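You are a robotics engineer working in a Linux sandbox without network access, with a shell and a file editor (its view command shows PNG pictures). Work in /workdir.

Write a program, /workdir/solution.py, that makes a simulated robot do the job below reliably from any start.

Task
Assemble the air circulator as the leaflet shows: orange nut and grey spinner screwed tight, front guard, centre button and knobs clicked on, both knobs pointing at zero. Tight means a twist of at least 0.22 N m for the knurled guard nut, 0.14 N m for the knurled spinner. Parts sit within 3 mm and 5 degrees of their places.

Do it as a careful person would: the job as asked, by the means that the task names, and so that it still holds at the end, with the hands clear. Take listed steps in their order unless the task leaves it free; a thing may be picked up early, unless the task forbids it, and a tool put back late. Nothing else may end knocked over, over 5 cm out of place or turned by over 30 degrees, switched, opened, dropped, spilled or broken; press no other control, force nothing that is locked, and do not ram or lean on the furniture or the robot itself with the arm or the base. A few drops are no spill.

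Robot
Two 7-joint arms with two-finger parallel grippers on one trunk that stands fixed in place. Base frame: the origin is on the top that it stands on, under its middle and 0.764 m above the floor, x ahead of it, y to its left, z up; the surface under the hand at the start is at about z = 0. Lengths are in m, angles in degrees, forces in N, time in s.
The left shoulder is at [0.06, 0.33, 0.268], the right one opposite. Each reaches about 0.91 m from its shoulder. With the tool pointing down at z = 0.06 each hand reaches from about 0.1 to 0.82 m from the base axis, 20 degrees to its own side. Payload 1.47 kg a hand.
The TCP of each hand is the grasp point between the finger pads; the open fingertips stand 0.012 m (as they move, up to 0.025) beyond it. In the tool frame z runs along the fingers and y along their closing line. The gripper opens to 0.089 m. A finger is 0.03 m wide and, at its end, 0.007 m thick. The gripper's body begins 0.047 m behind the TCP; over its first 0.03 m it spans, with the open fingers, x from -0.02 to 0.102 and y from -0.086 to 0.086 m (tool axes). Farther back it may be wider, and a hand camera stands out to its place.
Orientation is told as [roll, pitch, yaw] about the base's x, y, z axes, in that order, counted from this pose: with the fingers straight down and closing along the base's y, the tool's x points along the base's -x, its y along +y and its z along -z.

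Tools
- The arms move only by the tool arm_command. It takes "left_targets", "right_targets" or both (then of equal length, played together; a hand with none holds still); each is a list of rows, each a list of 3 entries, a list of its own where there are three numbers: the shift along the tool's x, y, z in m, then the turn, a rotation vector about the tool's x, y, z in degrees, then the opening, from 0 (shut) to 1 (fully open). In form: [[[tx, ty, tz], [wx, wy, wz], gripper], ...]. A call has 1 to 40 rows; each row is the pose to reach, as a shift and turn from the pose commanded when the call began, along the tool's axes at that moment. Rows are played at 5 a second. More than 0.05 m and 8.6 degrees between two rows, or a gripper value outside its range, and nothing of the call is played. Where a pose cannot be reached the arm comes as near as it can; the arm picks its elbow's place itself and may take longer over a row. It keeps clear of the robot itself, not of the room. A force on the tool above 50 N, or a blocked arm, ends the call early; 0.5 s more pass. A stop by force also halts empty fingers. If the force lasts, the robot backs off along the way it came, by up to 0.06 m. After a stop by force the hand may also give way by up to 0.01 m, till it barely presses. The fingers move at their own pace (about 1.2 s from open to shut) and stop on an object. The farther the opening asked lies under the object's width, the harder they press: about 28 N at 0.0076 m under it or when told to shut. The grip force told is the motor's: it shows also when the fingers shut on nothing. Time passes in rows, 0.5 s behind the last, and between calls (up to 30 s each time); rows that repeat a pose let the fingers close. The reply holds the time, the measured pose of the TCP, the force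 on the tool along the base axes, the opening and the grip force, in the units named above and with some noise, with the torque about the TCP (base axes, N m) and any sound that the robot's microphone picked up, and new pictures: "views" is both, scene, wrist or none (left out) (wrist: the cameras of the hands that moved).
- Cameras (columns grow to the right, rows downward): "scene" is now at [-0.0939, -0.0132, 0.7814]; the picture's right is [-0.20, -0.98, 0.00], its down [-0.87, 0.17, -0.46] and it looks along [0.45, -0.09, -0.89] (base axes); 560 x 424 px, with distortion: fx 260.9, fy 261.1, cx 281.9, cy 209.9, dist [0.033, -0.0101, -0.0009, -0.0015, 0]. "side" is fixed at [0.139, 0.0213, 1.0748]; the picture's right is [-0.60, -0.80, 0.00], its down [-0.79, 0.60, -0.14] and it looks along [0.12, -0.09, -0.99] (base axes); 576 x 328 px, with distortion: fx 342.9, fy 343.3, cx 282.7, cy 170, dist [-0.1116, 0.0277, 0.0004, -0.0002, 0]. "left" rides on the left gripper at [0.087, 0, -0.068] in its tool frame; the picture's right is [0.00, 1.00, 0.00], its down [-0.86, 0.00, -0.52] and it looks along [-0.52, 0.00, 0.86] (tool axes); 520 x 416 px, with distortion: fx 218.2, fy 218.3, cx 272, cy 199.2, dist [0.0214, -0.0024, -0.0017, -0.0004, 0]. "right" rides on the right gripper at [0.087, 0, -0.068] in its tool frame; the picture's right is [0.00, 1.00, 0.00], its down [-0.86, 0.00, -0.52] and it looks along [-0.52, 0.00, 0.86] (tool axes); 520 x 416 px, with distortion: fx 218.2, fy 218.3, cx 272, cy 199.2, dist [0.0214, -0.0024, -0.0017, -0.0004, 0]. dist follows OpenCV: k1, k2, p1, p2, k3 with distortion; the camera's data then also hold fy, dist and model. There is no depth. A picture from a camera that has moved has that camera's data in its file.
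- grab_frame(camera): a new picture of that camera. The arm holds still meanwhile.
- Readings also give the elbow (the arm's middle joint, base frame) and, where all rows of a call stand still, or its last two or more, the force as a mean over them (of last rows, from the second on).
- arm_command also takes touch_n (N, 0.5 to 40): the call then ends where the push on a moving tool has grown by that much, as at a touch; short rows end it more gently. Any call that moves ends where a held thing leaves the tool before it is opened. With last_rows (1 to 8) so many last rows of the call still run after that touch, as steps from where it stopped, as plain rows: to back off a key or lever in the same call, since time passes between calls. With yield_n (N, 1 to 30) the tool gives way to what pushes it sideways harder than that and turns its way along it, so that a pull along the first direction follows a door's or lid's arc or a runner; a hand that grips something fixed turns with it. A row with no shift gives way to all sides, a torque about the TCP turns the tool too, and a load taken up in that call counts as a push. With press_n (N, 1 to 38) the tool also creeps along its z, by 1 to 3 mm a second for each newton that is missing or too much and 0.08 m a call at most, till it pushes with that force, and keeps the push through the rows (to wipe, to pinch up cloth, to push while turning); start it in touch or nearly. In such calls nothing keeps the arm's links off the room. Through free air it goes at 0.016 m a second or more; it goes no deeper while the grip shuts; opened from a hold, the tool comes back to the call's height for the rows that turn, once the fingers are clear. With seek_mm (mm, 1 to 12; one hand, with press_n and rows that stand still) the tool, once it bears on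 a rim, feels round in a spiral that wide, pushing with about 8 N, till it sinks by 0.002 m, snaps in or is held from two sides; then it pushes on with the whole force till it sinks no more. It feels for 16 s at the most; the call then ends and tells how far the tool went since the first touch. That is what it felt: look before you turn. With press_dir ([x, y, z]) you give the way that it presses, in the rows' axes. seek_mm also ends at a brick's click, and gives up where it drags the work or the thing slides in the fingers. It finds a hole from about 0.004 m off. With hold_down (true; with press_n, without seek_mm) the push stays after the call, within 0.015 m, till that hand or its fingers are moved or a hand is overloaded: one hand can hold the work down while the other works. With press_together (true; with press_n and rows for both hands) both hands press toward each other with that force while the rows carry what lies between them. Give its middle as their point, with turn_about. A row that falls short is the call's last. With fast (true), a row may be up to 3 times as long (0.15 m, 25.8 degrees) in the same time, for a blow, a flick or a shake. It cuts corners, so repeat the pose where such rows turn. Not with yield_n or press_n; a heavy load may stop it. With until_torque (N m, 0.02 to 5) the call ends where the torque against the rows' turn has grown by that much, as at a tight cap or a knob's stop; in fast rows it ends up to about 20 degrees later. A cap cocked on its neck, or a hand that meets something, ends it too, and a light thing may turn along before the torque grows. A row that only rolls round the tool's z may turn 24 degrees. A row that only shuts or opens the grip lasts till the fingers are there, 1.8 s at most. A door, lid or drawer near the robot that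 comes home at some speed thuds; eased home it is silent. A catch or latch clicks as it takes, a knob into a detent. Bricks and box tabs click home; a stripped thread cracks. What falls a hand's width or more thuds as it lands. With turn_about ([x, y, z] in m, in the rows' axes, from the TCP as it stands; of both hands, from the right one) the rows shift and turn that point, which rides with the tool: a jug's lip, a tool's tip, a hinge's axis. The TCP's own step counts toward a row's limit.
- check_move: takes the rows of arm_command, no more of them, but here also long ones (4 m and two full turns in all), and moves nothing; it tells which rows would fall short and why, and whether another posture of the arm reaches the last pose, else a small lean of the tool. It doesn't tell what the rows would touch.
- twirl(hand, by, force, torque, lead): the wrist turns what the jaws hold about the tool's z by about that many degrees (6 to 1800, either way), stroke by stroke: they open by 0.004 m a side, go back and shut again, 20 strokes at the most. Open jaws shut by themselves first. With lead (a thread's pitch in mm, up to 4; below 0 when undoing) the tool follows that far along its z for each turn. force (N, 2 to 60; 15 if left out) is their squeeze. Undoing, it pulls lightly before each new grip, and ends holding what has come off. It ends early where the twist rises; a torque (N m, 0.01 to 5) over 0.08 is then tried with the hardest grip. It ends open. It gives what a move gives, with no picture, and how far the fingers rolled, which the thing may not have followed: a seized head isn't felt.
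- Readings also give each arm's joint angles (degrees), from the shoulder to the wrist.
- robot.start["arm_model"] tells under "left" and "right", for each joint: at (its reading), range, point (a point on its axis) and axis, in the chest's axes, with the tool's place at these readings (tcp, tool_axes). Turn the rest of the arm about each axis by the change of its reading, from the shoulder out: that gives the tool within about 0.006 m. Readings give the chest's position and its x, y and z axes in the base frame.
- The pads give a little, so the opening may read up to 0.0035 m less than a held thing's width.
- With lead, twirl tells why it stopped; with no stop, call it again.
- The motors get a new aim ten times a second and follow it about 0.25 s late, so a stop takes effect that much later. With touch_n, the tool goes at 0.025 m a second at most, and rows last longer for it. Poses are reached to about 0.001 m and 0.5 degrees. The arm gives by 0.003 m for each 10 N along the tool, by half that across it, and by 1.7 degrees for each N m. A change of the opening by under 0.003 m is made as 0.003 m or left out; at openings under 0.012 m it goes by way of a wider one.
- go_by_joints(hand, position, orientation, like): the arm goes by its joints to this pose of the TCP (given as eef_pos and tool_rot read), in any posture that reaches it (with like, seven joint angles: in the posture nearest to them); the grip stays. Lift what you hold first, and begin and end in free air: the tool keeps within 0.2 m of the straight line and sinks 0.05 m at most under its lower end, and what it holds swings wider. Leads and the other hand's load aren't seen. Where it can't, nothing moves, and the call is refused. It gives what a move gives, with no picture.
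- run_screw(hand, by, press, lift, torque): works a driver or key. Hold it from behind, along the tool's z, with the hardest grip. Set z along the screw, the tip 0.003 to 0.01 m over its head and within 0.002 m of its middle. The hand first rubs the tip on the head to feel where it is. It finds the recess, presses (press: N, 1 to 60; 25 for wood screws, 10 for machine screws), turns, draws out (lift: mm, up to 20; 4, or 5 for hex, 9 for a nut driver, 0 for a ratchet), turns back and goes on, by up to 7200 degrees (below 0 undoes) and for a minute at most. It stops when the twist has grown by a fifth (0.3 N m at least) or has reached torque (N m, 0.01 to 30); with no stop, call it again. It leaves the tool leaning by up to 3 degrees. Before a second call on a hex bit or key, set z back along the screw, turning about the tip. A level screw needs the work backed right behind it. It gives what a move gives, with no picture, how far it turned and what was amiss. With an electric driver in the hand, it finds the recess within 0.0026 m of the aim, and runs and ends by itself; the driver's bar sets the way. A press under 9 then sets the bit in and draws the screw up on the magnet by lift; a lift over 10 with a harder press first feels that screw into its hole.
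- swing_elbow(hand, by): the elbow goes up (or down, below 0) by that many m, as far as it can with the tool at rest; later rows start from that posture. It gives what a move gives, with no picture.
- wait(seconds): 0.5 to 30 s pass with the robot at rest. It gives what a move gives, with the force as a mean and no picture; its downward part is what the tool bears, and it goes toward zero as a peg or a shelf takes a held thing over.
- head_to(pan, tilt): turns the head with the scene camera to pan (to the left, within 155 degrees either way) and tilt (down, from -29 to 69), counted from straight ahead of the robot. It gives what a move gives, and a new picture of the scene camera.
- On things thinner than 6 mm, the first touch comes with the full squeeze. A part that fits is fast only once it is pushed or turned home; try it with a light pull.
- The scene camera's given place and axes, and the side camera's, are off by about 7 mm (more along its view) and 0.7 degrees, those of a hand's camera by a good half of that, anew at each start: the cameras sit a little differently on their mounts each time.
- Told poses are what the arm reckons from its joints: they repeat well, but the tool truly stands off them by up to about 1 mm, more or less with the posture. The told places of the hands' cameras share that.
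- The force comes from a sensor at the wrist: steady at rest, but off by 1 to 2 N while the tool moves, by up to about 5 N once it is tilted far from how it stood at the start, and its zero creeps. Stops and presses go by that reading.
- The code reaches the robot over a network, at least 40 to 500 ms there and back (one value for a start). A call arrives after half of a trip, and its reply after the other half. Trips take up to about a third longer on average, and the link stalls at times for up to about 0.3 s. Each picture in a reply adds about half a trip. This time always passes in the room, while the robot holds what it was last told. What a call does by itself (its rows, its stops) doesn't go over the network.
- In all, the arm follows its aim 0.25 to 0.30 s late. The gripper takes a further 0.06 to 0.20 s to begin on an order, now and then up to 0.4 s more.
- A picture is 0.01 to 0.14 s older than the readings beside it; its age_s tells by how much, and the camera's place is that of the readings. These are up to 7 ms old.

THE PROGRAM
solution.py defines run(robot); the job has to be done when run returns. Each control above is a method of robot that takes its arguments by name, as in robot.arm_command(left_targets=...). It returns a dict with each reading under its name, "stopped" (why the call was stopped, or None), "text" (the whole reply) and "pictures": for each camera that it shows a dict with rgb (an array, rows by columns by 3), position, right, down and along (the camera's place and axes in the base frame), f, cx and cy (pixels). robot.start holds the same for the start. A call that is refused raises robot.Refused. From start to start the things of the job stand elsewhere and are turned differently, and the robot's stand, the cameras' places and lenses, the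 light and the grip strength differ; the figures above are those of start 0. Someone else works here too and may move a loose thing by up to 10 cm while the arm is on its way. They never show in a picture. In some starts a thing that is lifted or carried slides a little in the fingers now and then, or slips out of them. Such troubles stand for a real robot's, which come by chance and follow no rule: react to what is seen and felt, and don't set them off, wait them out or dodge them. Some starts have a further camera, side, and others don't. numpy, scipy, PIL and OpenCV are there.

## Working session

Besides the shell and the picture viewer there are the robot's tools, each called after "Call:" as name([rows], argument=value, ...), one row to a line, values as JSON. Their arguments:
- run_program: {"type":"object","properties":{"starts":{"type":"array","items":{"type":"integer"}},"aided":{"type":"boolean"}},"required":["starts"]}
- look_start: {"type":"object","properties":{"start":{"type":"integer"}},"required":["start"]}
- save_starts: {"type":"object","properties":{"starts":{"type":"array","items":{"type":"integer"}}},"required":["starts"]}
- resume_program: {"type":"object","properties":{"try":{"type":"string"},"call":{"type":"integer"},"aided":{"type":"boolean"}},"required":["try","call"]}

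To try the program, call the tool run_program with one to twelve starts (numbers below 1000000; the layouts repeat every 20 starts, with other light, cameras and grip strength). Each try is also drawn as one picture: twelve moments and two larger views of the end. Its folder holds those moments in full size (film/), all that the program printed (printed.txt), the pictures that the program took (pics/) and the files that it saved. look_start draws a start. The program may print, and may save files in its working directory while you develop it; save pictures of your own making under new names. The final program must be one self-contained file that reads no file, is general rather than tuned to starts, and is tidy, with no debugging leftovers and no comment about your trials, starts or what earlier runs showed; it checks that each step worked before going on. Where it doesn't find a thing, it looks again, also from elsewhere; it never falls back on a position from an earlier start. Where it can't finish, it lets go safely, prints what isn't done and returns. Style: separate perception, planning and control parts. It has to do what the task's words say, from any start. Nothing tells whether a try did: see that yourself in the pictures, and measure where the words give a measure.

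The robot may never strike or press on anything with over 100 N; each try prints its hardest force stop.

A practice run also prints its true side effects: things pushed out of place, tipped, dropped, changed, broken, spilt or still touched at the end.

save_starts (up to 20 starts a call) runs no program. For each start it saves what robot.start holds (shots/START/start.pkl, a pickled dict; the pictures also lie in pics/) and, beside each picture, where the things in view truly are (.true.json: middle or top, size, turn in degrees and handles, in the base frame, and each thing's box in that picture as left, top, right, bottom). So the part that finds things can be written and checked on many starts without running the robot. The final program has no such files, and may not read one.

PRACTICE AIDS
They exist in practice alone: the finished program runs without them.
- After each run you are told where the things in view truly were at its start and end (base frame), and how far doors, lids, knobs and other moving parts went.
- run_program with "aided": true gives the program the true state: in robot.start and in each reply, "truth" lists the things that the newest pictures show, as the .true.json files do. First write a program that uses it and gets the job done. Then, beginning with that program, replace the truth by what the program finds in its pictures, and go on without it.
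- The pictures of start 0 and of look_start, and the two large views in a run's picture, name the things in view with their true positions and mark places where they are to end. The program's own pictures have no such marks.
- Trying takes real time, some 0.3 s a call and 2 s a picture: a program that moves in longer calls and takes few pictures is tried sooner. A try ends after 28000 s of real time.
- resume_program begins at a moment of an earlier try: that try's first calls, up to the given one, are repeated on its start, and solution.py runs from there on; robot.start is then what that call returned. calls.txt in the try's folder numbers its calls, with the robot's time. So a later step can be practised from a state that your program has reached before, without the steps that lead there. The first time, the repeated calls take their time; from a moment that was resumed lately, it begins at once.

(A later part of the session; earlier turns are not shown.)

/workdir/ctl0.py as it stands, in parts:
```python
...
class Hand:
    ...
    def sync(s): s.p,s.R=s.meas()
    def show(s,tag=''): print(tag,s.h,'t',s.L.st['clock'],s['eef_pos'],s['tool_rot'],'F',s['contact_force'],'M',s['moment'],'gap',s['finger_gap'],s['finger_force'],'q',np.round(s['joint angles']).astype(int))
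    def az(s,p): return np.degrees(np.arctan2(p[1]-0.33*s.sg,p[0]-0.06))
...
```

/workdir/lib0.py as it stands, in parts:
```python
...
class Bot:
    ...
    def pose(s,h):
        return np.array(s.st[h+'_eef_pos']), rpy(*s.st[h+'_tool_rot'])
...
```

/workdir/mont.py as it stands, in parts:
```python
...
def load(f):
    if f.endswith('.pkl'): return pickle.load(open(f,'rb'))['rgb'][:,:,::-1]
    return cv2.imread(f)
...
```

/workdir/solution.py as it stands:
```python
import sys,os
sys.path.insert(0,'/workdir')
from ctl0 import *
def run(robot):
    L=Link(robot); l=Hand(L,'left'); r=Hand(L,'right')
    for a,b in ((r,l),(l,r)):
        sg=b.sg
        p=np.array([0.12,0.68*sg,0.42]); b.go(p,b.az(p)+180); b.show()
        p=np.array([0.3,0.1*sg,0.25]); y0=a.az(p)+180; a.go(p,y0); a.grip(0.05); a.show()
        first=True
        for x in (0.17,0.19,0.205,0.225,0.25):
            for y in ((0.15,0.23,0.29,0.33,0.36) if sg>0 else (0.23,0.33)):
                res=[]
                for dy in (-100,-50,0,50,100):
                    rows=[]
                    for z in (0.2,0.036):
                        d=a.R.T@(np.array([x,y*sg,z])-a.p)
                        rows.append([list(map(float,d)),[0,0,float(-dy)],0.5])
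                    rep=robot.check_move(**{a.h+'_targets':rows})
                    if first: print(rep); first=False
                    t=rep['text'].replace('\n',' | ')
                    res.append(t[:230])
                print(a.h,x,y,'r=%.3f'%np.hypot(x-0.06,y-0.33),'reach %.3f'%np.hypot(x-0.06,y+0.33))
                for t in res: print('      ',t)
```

```bash
mkdir -p /workdir/src /workdir/dev && cd /workdir && cat > src/10_geometry.py <<'E'
"""Assembles the air circulator: knobs, rear guard, nut, rotor, spinner, front guard, button.

The file has five parts: the kit's dimensions, perception, planning, control and the job itself.
Lengths are in metres, angles in degrees, forces in newtons; places are in the robot's base frame.
"""
from dataclasses import dataclass, field, replace

import cv2
import numpy as np
from scipy import ndimage
from scipy.optimize import least_squares
from scipy.spatial.transform import Rotation

UP = np.array([0.0, 0.0, 1.0])
FINGERS_DOWN = np.diag([-1.0, 1.0, -1.0])   # the tool's axes at roll = pitch = yaw = 0


def wrap(angle):
    return (angle + 180.0) % 360.0 - 180.0


def unit(angle):
    """The level unit vector with this bearing."""
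    return np.array([np.cos(np.radians(angle)), np.sin(np.radians(angle)), 0.0])


def bearing(vector):
    return float(np.degrees(np.arctan2(vector[1], vector[0])))


def level_distance(a, b):
    return float(np.hypot(a[0] - b[0], a[1] - b[1]))


def at_height(point, z):
    return np.array([point[0], point[1], z], float)


def about_z(angle):
    return Rotation.from_euler("z", angle, degrees=True).as_matrix()


@dataclass(frozen=True)
class Pose:
    """A tool pose with a level closing line.

    heading is the bearing of the camera's side of the tool; lean tips the wrist toward that side.
    """
    position: np.ndarray
    heading: float
    lean: float = 0.0

    @property
    def axes(self):
        tipped = Rotation.from_euler("y", -self.lean, degrees=True).as_matrix()
        return about_z(self.heading + 180.0) @ FINGERS_DOWN @ tipped

    def shifted(self, shift):
        return replace(self, position=self.position + shift)

    def at(self, z):
        return replace(self, position=at_height(self.position, z))

    def backed(self, distance):
        return self.shifted(-distance * self.axes[:, 2])
E
cat > src/40_kinematics.py <<'E'


class Arm:
    """One arm's kinematics, in the posture with the elbow above the line to the tool."""

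    FREE = [0, 1, 3, 4, 5, 6]
    MARGIN = np.array([10.0, 6.0, 10.0, 6.0, 25.0, 10.0, 25.0])

    def __init__(self, start, side):
        model = start["arm_model"][side]
        chest, origin = np.array(start["chest axes"]).T, np.array(start["chest position"])
        self.side = side
        self.reading = np.array(model["at"])
        self.limits = np.array(model["range"])
        self.points = np.array(model["point"]) @ chest.T + origin
        self.hinges = np.array(model["axis"]) @ chest.T
        self.hinges /= np.linalg.norm(self.hinges, axis=1, keepdims=True)
        self.tcp = chest @ model["tcp"] + origin
        self.tool = chest @ np.array(model["tool_axes"]).T
        self.base = at_height(self.points[0], 0.0)

    def azimuth(self, point):
        return bearing(point - self.base)

    def radius(self, point):
        return level_distance(point, self.base)

    def roll(self, pose):
        """The tool's heading, counted from the direction in which the arm reaches out."""
        return wrap(pose.heading - self.azimuth(pose.position))

    def forward(self, joints):
        count = len(joints)
        turn, shift = np.tile(np.eye(3), (count, 1, 1)), np.zeros((count, 3))
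        points, hinges = [], []
        for index, (point, hinge) in enumerate(zip(self.points, self.hinges)):
            points.append(turn @ point + shift)
            hinges.append(turn @ hinge)
            angles = np.radians(joints[:, index] - self.reading[index])
            step = Rotation.from_rotvec(angles[:, None] * hinge).as_matrix()
            shift = shift + np.einsum("nij,nj->ni", turn, point - step @ point)
            turn = turn @ step
        return turn @ self.tcp + shift, turn @ self.tool, np.stack(points, 1), np.stack(hinges, 1)

    def solve(self, poses):
        """Joint angles for each pose, and whether they reach it well inside the joints' ranges."""
        positions = np.array([pose.position for pose in poses])
        axes = np.array([pose.axes for pose in poses])
        joints = np.tile([0.0, 0.0, 0.0, 110.0, 0.0, 70.0, 0.0], (len(poses), 1))
        joints[:, 0] = [np.sign(self.hinges[0, 2]) * self.azimuth(p) for p in positions]
        wrist_sense = np.sign(self.forward(joints[:1])[3][0, 6, 2])
        joints[:, 6] = [wrist_sense * self.roll(pose) for pose in poses]
        for _ in range(25):
            tcp, tool, points, hinges = self.forward(joints)
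            turn = Rotation.from_matrix(axes @ tool.transpose(0, 2, 1)).as_rotvec()
            error = np.hstack([positions - tcp, 0.3 * turn])
            rates = np.concatenate([np.cross(hinges, tcp[:, None] - points), 0.3 * hinges], 2)
            rates = rates[:, self.FREE]
            normal = rates @ rates.transpose(0, 2, 1) + 1e-4 * np.eye(6)
            step = np.degrees(np.linalg.solve(normal, rates @ error[:, :, None]))[:, :, 0]
            joints[:, self.FREE] += step / np.maximum(1.0, np.abs(step).max(1, keepdims=True) / 20.0)
        inside = (joints > self.limits[:, 0] + self.MARGIN) & (joints < self.limits[:, 1] - self.MARGIN)
        return joints, inside.all(1) & (np.linalg.norm(error, axis=1) < 5e-4)
E
cat > /tmp/t.py <<'E'
import pickle,time
exec(open('src/10_geometry.py').read()); exec(open('src/40_kinematics.py').read())
np.set_printoptions(precision=1,suppress=True,linewidth=200)
st=pickle.load(open('shots/0/start.pkl','rb'))
for side in ('left','right'):
    a=Arm(st,side)
    P=[Pose(a.base+r*unit(20)+z*UP,20+h,l) for r,z,h,l in [(0.3,0.035,0,0),(0.3,0.035,100,0),(0.2,0.035,0,0),(0.2,0.035,0,8),(0.16,0.035,0,14),(0.16,0.035,40,20),(0.7,0.035,0,0),(0.72,0.2,0,0),(0.68,0.25,0,0),(0.35,0.42,0,0),(0.3,0.035,90,14),(0.3,0.035,0,-14)]]
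    t=time.time(); q,ok=a.solve(P); print(time.time()-t); print(np.c_[q,ok])
P=[Pose(a.base+0.3*unit(20)+0.03*UP,h,l) for h in range(0,360,10) for l in (0,8,14,20,28,-8,-14,-20)]
t=time.time(); q,ok=a.solve(P); print(len(P),time.time()-t,ok.sum())
E
python3 /tmp/t.py
```

```text
0.010421991348266602
[[-20.   -6.9   0.  163.5   0.   23.5  -0.    1. ]
 [-20.   -7.    0.  163.5   0.   23.5 100.    1. ]
 [-20.1 -31.4   0.  182.8   0.   28.6  -0.1   0. ]
 [-20.1 -23.4   0.  175.8  -0.   35.6  -0.    0. ]
 [-20.1 -28.1   0.  178.2  -0.   43.9  -0.    0. ]
 [-30.6 -23.6   0.  175.6  13.4  46.4  18.6   0. ]
 [-20.   61.3   0.   54.7   0.   64.   -0.    1. ]
 [-20.   70.4   0.   11.8   0.   97.3  -0.    0. ]
 [-20.   53.3   0.   33.7   0.   93.1  -0.    1. ]
 [-20.  -21.8   0.  106.8   0.   95.   -0.    1. ]
 [-25.1  -5.3   0.  161.1  30.   28.9  58.    1. ]
 [-20.  -10.    0.  174.6   0.1   1.4  -0.1   1. ]]
0.009051322937011719
[[  20.    -7.     0.   163.5   -0.    23.5    0.     1. ]
 [  20.    -7.     0.   163.5   -0.    23.5 -100.     1. ]
 [  20.   -31.5    0.   182.8   -0.    28.6    0.     0. ]
 [  20.   -23.4    0.   175.8   -0.    35.6    0.     0. ]
 [  20.   -28.2    0.   178.3   -0.    43.9    0.     0. ]
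 [  30.6  -23.7    0.   175.6  -13.4   46.4  -18.6    0. ]
 [  20.    61.3    0.    54.8    0.    63.9    0.     1. ]
 [  20.    70.3    0.    11.8    0.    97.3    0.     0. ]
 [  20.    53.1    0.    34.     0.    92.9    0.     1. ]
 [  20.   -21.9    0.   106.8   -0.    95.1    0.     1. ]
 [  25.    -5.4    0.   161.1  -30.    28.9  -58.     1. ]
 [  20.   -10.     0.   174.6   -0.     1.4    0.     1. ]]
288 0.05458807945251465 244
```

```bash
cd /workdir && cat > dev/ctl1.py <<'E'
import pickle
class Hand:
    FULL = 0.089
    def __init__(self, robot, side):
        self.robot, self.side = robot, side
        self.arm = Arm(robot.start, side)
        self.reading = robot.start
        self.opening = self.FULL
    def call(self, tool, **arguments):
        self.reading = getattr(self.robot, tool)(**arguments)
        return self.reading
    def read(self, name): return np.array(self.reading[f"{self.side}_{name}"])
    @property
    def position(self): return self.read("eef_pos")
    @property
    def axes(self): return Rotation.from_euler("xyz", self.read("tool_rot"), degrees=True).as_matrix() @ FINGERS_DOWN
    @property
    def pose(self):
        x = self.axes[:, 0]
        return Pose(self.position, bearing(x), float(np.degrees(np.arcsin(-x[2]))))
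    def row(self, pose):
        turn = Rotation.from_matrix(self.axes.T @ pose.axes).as_rotvec(degrees=True)
        return [(self.axes.T @ (pose.position - self.position)).tolist(), turn.tolist(), self.opening / self.FULL]
    def play(self, rows, **options):
        return self.call("arm_command", **{f"{self.side}_targets": rows}, **options)
    def path(self, goal, step=0.04):
        arm, now = self.arm, self.pose
        ends = np.array([[arm.azimuth(p.position), arm.radius(p.position), p.position[2], arm.roll(p), p.lean] for p in (now, goal)])
        def between(s):
            az, r, z, roll, lean = ends[0] + s * (ends[1] - ends[0])
            return Pose(arm.base + r * unit(az) + z * UP, az + roll, lean)
        d = ends[1] - ends[0]
        length = np.linalg.norm([np.radians(d[0]) * ends[:, 1].max(), d[1], d[2]])
        n = int(np.ceil(max(length / step, np.hypot(d[0] + d[3], d[4]) / 7.0, 1)))
        return [between(k / n) for k in range(1, n + 1)]
    def move(self, goal, **kw):
        poses = self.path(goal)
        for k in range(0, len(poses), 20):
            r = self.play([self.row(p) for p in poses[k:k + 20]], **kw)
            if r['stopped']: print('stopped', r['stopped'])
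        e = goal.position - self.position
        if np.linalg.norm(e) > 0.003: print('short', self.side, np.round(e, 4), [l for l in r['text'].split('\n') if 'short' in l or 'reach' in l])
    def jump(self, goal):
        q, ok = self.arm.solve([goal])
        self.call('go_by_joints', hand=self.side, position=goal.position.tolist(), orientation=Rotation.from_matrix(goal.axes @ FINGERS_DOWN).as_euler('xyz', degrees=True).tolist(), like=q[0].tolist())
    def parking(self):
        az = 80 * np.sign(self.arm.base[1])
        return Pose(self.arm.base + 0.36 * unit(az) + 0.42 * UP, az)
    def shot(self, tag, cam=None):
        rep = self.robot.grab_frame(camera=cam or self.side)
        d = dict(rep['pictures'][cam or self.side]); d['hand'] = None if cam else self.side
        d['tcp'] = self.position; d['axes'] = self.axes; d['gap'] = float(self.read('finger_gap')); d['truth'] = rep.get('truth'); d['q'] = self.read('joint angles')
        pickle.dump(d, open(f'{tag}.pkl', 'wb')); return d
E
cat > dev/collect.py <<'E'
def run(robot):
    np.set_printoptions(precision=3,suppress=True,linewidth=200)
    H={s:Hand(robot,s) for s in ('left','right')}
    for s in ('right','left'):
        h=H[s]; h.reading=robot.wait(seconds=0.5)
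        h.move(h.pose.at(0.42)); h.jump(h.parking())
    h=H['left']; h.call('head_to',pan=0,tilt=62)
    T=h.shot('scene','scene')['truth']
    print([t['name'] for t in T])
    def of(n): return [np.array(t['centre']) for t in T if n in t['name']]
    st=of('motor stand')[0]
    parts=[('knob%d'%i,p) for i,p in enumerate(of('knob'))]+[(n,of(k)[0]) for n,k in (('rear','rear fan'),('rotor','rotor'),('nut','nut'),('spinner','spinner'),('front','front fan'),('button','button'))]
    for s in ('left','right'):
        h=H[s]; a=h.arm; h.reading=robot.wait(seconds=0.5)
        az=a.azimuth(st)
        h.move(Pose(at_height(st,0.32),az))
        for k,(roll,z) in enumerate([(-60,0.3),(-130,0.2),(-45,0.2),(45,0.2),(130,0.2),(60,0.3)]):
            g=Pose(at_height(st,z),az+roll)
            h.move(g); h.shot(f'stand_{s}_{k}')
        for n,p in parts:
            if (p[1]>0)!=(s=='left'): continue
            az=a.azimuth(p); roll=np.random.default_rng(int(abs(p[0]*1e5))).uniform(-70,70)
            big=n in('rear','front')
            g=Pose(at_height(p-(0.03 if big else 0.07)*unit(az+roll),0.2 if big or level_distance(p,st)<0.2 else 0.15),az+roll)
            for lean in (0,10,20,30):
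                g=replace(g,lean=lean)
                if a.solve([g])[1][0] and a.radius(g.position)>0.15: break
            else: g=Pose(at_height(p,0.2),az)
            h.move(h.pose.at(0.24)); h.move(g.at(0.24)); h.move(g); h.shot(f'{n}_{s}_look')
            g=Pose(at_height(p,0.13 if big else 0.10),az if a.radius(p)<0.2 else (bearing(p-st) if abs(wrap(bearing(p-st)-az))<130 else az+90*np.sign(wrap(bearing(p-st)-az))),14 if a.radius(p)<0.2 else 0)
            if level_distance(p,st)<0.17: g=g.at(0.13)
            h.move(h.pose.at(0.24)); h.move(g.at(0.24)); h.move(g); h.shot(f'{n}_{s}_hover')
        h.move(h.pose.at(0.42)); h.move(h.parking())
        print(s,h.read('joint angles'),h.reading['clock'])
E
cat src/10_geometry.py src/40_kinematics.py dev/ctl1.py dev/collect.py > solution.py
```

```text
(no output)
```

Call:
run_program(starts=[20,23], aided=true)

```text
start 20: the program crashed; ended at 9 s after 6 calls; force stops 0; side effects: none; picture: runs/027_start20/film.png
truly, at the start (base frame, m): fan motor stand middle [0.272, -0.107, 0.082], turned -90.0 degrees; rear fan guard middle [0.361, 0.167, 0.032], turned -90.0 degrees; fan rotor middle [0.205, 0.054, 0.022], turned -90.0 degrees; knurled guard nut middle [0.305, -0.233, 0.015], turned -90.0 degrees; knurled spinner middle [0.21, -0.232, 0.019], turned -90.0 degrees; front fan guard middle [0.359, -0.378, 0.038], turned -90.0 degrees; centre button middle [0.205, -0.307, 0.017], turned -90.0 degrees; fan control knob middle [0.206, 0.183, 0.018], turned -90.0 degrees; fan control knob middle [0.204, -0.397, 0.018], turned -90.0 degrees; air circulator leaflet middle [0.593, -0.02, 0.133], turned -91.0 degrees; rubber mallet middle [0.31, -0.6, 0.029], turned 6.0 degrees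; air circulator kit board middle [0.295, -0.108, 0.005], turned -90.0 degrees; tape measure middle [0.57, -0.325, 0.033], turned -60.0 degrees; right tool box catch middle [0.288, -0.777, 0.132], turned to 0.0 degrees (shut 0.0, open 100.0); spray bottle trigger middle [0.617, -0.666, 0.225], turned to -0.0 degrees (shut 0.0, open 20.0); sponge middle [0.63, -0.53, 0.016]
truly, at the end (base frame, m): fan motor stand middle [0.272, -0.107, 0.082], turned -90.0 degrees; rear fan guard middle [0.361, 0.167, 0.032], turned -90.0 degrees; fan rotor middle [0.205, 0.054, 0.022], turned -90.0 degrees; knurled guard nut middle [0.305, -0.233, 0.015], turned -90.0 degrees; knurled spinner middle [0.21, -0.232, 0.019], turned -90.0 degrees; front fan guard middle [0.359, -0.378, 0.038], turned -90.0 degrees; centre button middle [0.205, -0.307, 0.017], turned -90.0 degrees; fan control knob middle [0.206, 0.183, 0.018], turned -90.0 degrees; fan control knob middle [0.204, -0.397, 0.018], turned -90.0 degrees; right tool box catch middle [0.288, -0.777, 0.132], turned to 0.0 degrees (shut 0.0, open 100.0); air circulator leaflet middle [0.593, -0.02, 0.133], turned -91.0 degrees; tool box lid middle [0.4, -0.887, 0.166], turned to -0.0 degrees (shut 0.0, open 105.0); air circulator kit board middle [0.295, -0.108, 0.005], turned -90.0 degrees; yellow t-shirt middle [0.027, -0.777, 0.011], its own corners (two of the hem, then the upper outer ends) [[0.136, -0.75, 0.013], [0.135, -0.825, 0.008], [0.056, -0.844, 0.009], [0.056, -0.714, 0.011]], the middle of its top edge [0.138, -0.773, 0.009], 29% lying open
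truly, parts that move: right tool box catch turns from 0 (shut) to 100 (open) degrees: 0 at the start, 0 to 0 on the way, 0 at the end; spray bottle trigger turns from 0 (shut) to 20 (open) degrees: -0 at the start, -0 to -0 on the way, -0 at the end; tool box lid turns from 0 (shut) to 105 (open) degrees: -0 at the start, -0 to -0 on the way, -0 at the end
Traceback (most recent call last):
  File "solution.py", line 187, in run
    h.move(h.pose.at(0.42)); h.jump(h.parking())
                             ~~~~~~^^^^^^^^^^^^^
  File "solution.py", line 173, in jump
    self.call('go_by_joints', hand=self.side, position=goal.position.tolist(), orientation=Rotation.from_matrix(goal.axes @ FINGERS_DOWN).as_euler('xyz', degrees=True).tolist(), like=q[0].tolist())
    ~~~~~~~~~^^^^^^^^^^^^^^^^^^^^^^^^^^^^^^^^^^^^^^^^^^^^^^^^^^^^^^^^^^^^^^^^^^^^^^^^^^^^^^^^^^^^^^^^^^^^^^^^^^^^^^^^^^^^^^^^^^^^^^^^^^^^^^^^^^^^^^^^^^^^^^^^^^^^^^^^^^^^^^^^^^^^^^^^^^^^^^^^^^^^^^^^
  File "solution.py", line 138, in call
    self.reading = getattr(self.robot, tool)(**arguments)
                   ~~~~~~~~~~~~~~~~~~~~~~~~~^^^^^^^^^^^^^
Refused: it found no way there; nothing moved

start 23: the program ran to its end; ended at 176 s after 109 calls; force stops 0; side effects: none; picture: runs/027_start23/film.png
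truly, at the start (base frame, m): fan motor stand middle [0.44, 0.091, 0.082], turned -13.0 degrees; rear fan guard middle [0.412, 0.304, 0.032], turned -91.0 degrees; fan rotor middle [0.254, 0.195, 0.022], turned -91.0 degrees; knurled guard nut middle [0.347, -0.094, 0.015], turned -91.0 degrees; knurled spinner middle [0.252, -0.092, 0.019], turned -91.0 degrees; front fan guard middle [0.399, -0.24, 0.038], turned -91.0 degrees; centre button middle [0.246, -0.167, 0.017], turned -91.0 degrees; fan control knob middle [0.257, 0.323, 0.018], turned -91.0 degrees; fan control knob middle [0.244, -0.257, 0.018], turned -91.0 degrees; air circulator kit board middle [0.34, 0.031, 0.005], turned -91.0 degrees; air circulator leaflet middle [0.641, 0.094, 0.133], turned -89.0 degrees; rubber mallet middle [0.36, -0.45, 0.029], turned 6.0 degrees; tape measure middle [0.62, -0.175, 0.033], turned -60.0 degrees; spray bottle trigger middle [0.667, -0.516, 0.225], turned to -0.0 degrees (shut 0.0, open 20.0); sponge middle [0.68, -0.38, 0.016]; right tool box catch middle [0.338, -0.627, 0.132], turned to 0.0 degrees (shut 0.0, open 100.0)
truly, at the end (base frame, m): fan motor stand middle [0.44, 0.091, 0.082], turned -13.0 degrees; rear fan guard middle [0.412, 0.304, 0.032], turned -91.0 degrees; fan rotor middle [0.254, 0.195, 0.022], turned -91.0 degrees; knurled guard nut middle [0.347, -0.094, 0.015], turned -91.0 degrees; knurled spinner middle [0.252, -0.092, 0.019], turned -91.0 degrees; front fan guard middle [0.355, -0.233, 0.038], turned -92.0 degrees; centre button middle [0.246, -0.167, 0.017], turned -91.0 degrees; fan control knob middle [0.257, 0.323, 0.018], turned -91.0 degrees; fan control knob middle [0.244, -0.257, 0.018], turned -91.0 degrees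; right tool box catch middle [0.338, -0.627, 0.132], turned to 0.0 degrees (shut 0.0, open 100.0); yellow t-shirt middle [0.076, -0.627, 0.011], its own corners (two of the hem, then the upper outer ends) [[0.186, -0.6, 0.013], [0.185, -0.675, 0.008], [0.106, -0.694, 0.009], [0.106, -0.564, 0.011]], the middle of its top edge [0.188, -0.623, 0.009], 29% lying open; tool box lid middle [0.45, -0.737, 0.166], turned to -0.0 degrees (shut 0.0, open 105.0)
truly, parts that move: spray bottle trigger turns from 0 (shut) to 20 (open) degrees: -0 at the start, -0 to -0 on the way, -0 at the end; right tool box catch turns from 0 (shut) to 100 (open) degrees: 0 at the start, 0 to 0 on the way, 0 at the end; tool box lid turns from 0 (shut) to 105 (open) degrees: -0 at the start, -0 to -0 on the way, -0 at the end; left tool box catch turns from 0 (shut) to 100 (open) degrees: 0 at the start, 0 to 0 on the way, 0 at the end
['fan motor stand', 'rear fan guard', 'fan rotor', 'knurled guard nut', 'knurled spinner', 'front fan guard', 'centre button', 'fan control knob', 'fan control knob', 'yellow t-shirt', 'tool box lid']
left [-33.3 -25.4 -33.2 104.6 -13.9  97.3  14.3] 80.2
right [-129.5   80.   149.4   96.   -62.1  145.5   67.4] 175.9
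```

```bash
cd /workdir && cat runs/027_start23/printed.txt | cut -c1-200; python3 - <<'E'
import pickle,glob,os,numpy as np
np.set_printoptions(precision=3,suppress=True,linewidth=200)
for f in sorted(glob.glob('runs/027_start23/*.pkl'),key=os.path.getmtime):
    d=pickle.load(open(f,'rb')); print(os.path.basename(f)[:-4].ljust(20),d['tcp'],np.round(d['q']).astype(int))
for s in range(20):
    d=pickle.load(open(f'shots/{s}/start.pkl','rb')); print(s,d['left_eef_pos'],np.round(d['left_joint angles']).astype(int),d['right_eef_pos'],np.round(d['right_joint angles']).astype(int))
E
```

```text
['fan motor stand', 'rear fan guard', 'fan rotor', 'knurled guard nut', 'knurled spinner', 'front fan guard', 'centre button', 'fan control knob', 'fan control knob', 'yellow t-shirt', 'tool box lid']
left [-33.3 -25.4 -33.2 104.6 -13.9  97.3  14.3] 80.2
right [-129.5   80.   149.4   96.   -62.1  145.5   67.4] 175.9
scene                [0.123 0.684 0.42 ] [-77 -20  -2 106  -1  94   1]
stand_left_0         [0.441 0.091 0.3  ] [-19  -9  48 111   7  75 -66]
stand_left_1         [0.44  0.091 0.199] [ -11   -3   43  124    2   58 -132]
stand_left_2         [0.44  0.091 0.201] [-12  -3  44 124   2  58 -46]
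stand_left_3         [0.44  0.091 0.2  ] [-21  -4  53 124   3  58  42]
stand_left_4         [0.44  0.091 0.199] [-24  -4  55 124   4  58 127]
stand_left_5         [0.44  0.091 0.3  ] [-19  -9  48 112   7  75  54]
knob0_left_look      [0.258 0.323 0.201] [-11 -61  11 165  10  77 -10]
knob0_left_hover     [0.257 0.323 0.101] [-12 -34  15 167   9  60  -8]
rear_left_look       [0.391 0.282 0.2  ] [-26 -29  31 145  16  61  41]
rear_left_hover      [0.411 0.305 0.13 ] [-42 -20  46 149  20  47  86]
rotor_left_look      [0.236 0.262 0.15 ] [ 18 -62   4 174   4  68 -57]
rotor_left_hover     [0.254 0.195 0.1  ] [ 36 -38  -2 173  -2  45 -89]
stand_right_0        [0.439 0.092 0.3  ] [ 13  23  46  82 -17  82  71]
stand_right_1        [0.44  0.091 0.2  ] [ 19  24  34  95 -14  66 139]
stand_right_2        [0.441 0.091 0.2  ] [  9  27  48  96 -22  67  59]
stand_right_3        [0.44  0.091 0.2  ] [ -2  36  65  94 -34  72 -24]
stand_right_4        [0.44  0.091 0.2  ] [  -7   46   77   93  -46   78 -102]
stand_right_5        [0.441 0.091 0.3  ] [  0  34  69  80 -31  87 -41]
knob1_right_look     [ 0.18  -0.227  0.15 ] [-120   73  149  173  -20   81   79]
knob1_right_hover    [ 0.243 -0.257  0.1  ] [-100   61  118  163  -46   80   40]
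nut_right_look       [ 0.318 -0.158  0.149] [-75  61 116 150 -54  77  12]
nut_right_hover      [ 0.347 -0.094  0.1  ] [-81  12 120 147 -16  40 102]
spinner_right_look   [ 0.209 -0.148  0.15 ] [-77  67 131 164 -45  78  38]
spinner_right_hover  [ 0.252 -0.092  0.1  ] [-51  78 106 153 -71  87 -37]
front_right_look     [ 0.394 -0.269  0.2  ] [-80  80 119 138 -61 101 -17]
front_right_hover    [ 0.399 -0.24   0.131] [-99  32 115 147 -36  54 140]
button_right_look    [ 0.177 -0.155  0.15 ] [-84  66 141 168 -36  75  98]
button_right_hover   [ 0.246 -0.167  0.099] [-95  48 130 168 -43  56 122]
0 [0.3904, -0.0302, 0.3248] [  43    2    4   99    0   79 -132] [0.3363, -0.4355, 0.3671] [-51 -38  20 125  12  91 145]
1 [0.3662, 0.1397, 0.3182] [  61  -26  -24  124  -10   79 -138] [0.4222, -0.1891, 0.2727] [  81  -29  -50  126  -22   75 -139]
2 [0.371, 0.1249, 0.3394] [  59  -22  -21  119   -8   82 -139] [0.4067, -0.2212, 0.3051] [  78  -36  -46  125  -25   83 -138]
3 [0.358, 0.1575, 0.3413] [  62  -29  -24  123  -12   84 -138] [0.3587, -0.1559, 0.3182] [  61  -29  -24  127  -12   80 -138]
4 [0.4021, 0.2291, 0.3071] [  37  -25  -16  127   -7   77 -157] [0.4392, -0.1449, 0.2734] [  83  -18  -51  120  -14   72 -142]
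5 [0.3773, 0.1046, 0.2903] [  50  -18  -13  124   -4   73 -141] [0.3924, -0.2447, 0.2951] [  75  -42  -45  130  -28   84 -138]
6 [0.4623, -0.0188, 0.3563] [  32   12   11   82   -2   87 -138] [0.3743, -0.4709, 0.3396] [-62 -30  28 123  14  84 142]
7 [0.4411, 0.1389, 0.2841] [  40  -10  -13  118   -2   72 -151] [0.3387, -0.1961, 0.352] [  62  -38  -25  126  -15   89 -138]
8 [0.387, -0.0599, 0.2915] [  44    6    6   99   -1   75 -130] [0.3466, -0.5161, 0.3811] [-57 -27  18 116   8  90 139]
9 [0.422, 0.1908, 0.2716] [  38  -18  -15  127   -5   70 -154] [0.3428, -0.1891, 0.3382] [  62  -36  -25  127  -14   86 -138]
10 [0.462, -0.0271, 0.3241] [  31   12   12   87   -2   82 -137] [0.3725, -0.5215, 0.3166] [-58 -24  22 124   9  79 140]
11 [0.4615, -0.0339, 0.2501] [  35   13    8   97   -2   70 -136] [0.3505, -0.4241, 0.3414] [-55 -38  25 128  15  88 145]
12 [0.3721, 0.1232, 0.3181] [  61  -22  -23  122   -9   79 -138] [0.3493, -0.1772, 0.3613] [  63  -33  -25  122  -13   89 -138]
13 [0.3841, -0.0754, 0.3392] [  48    8    4   89   -1   83 -128] [0.3638, -0.4611, 0.3756] [-55 -31  22 118  11  90 144]
14 [0.5121, 0.0261, 0.3462] [  15   15   24   80   -6   86 -142] [0.4183, -0.4482, 0.3442] [-62 -25  34 117  14  84 149]
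15 [0.3162, -0.0522, 0.3795] [  54   -3    2   95    0   88 -124] [0.3881, -0.415, 0.3046] [-55 -33  31 130  16  80 149]
16 [0.4626, -0.0122, 0.3129] [  31   10   11   91   -2   79 -138] [0.0683, -0.7307, 0.356] [-86 -15  -2 111  -1  83  92]
17 [0.3795, 0.0964, 0.3384] [  38  -16   -2  115    0   81 -144] [0.3797, -0.2645, 0.3224] [  72  -45  -41  127  -28   90 -139]
18 [0.343, 0.1878, 0.3673] [  61  -34  -23  122  -13   90 -139] [0.3727, -0.1213, 0.3317] [  62  -22  -23  120   -9   81 -138]
19 [0.3863, 0.0637, 0.3419] [  33  -11    6  110    1   81 -142] [0.3326, -0.2069, 0.3705] [  63  -39  -25  123  -15   93 -138]
```

```bash
cd /workdir && python3 - <<'E'
s=open('dev/ctl1.py').read()
s=s.replace("""    def parking(self):""","""    def travel(self, goal):
        poses = self.path(goal)
        hops = int(np.ceil(len(poses) / 7))
        for k in range(1, hops + 1):
            pose = poses[round(k * len(poses) / hops) - 1]
            try: self.jump(pose)
            except self.robot.Refused as e:
                print('refused', self.side, pose, e); self.move(pose)
    def parking(self):""")
open('dev/ctl1.py','w').write(s)
s=open('dev/collect.py').read()
s=s.replace("h.jump(h.parking())","h.travel(h.parking())").replace("h.move(Pose(at_height(st,0.32),az))","h.travel(Pose(at_height(st,0.42),az)); h.travel(Pose(at_height(st,0.3),az))")
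s=s.replace("h.move(g.at(0.24))","h.travel(g.at(0.24))").replace("h.move(h.parking())","h.travel(h.parking())").replace("    print([t['name'] for t in T])\n","")
open('dev/collect.py','w').write(s)
E
cat src/10_geometry.py src/40_kinematics.py dev/ctl1.py dev/collect.py > solution.py
```

```text
(no output)
```

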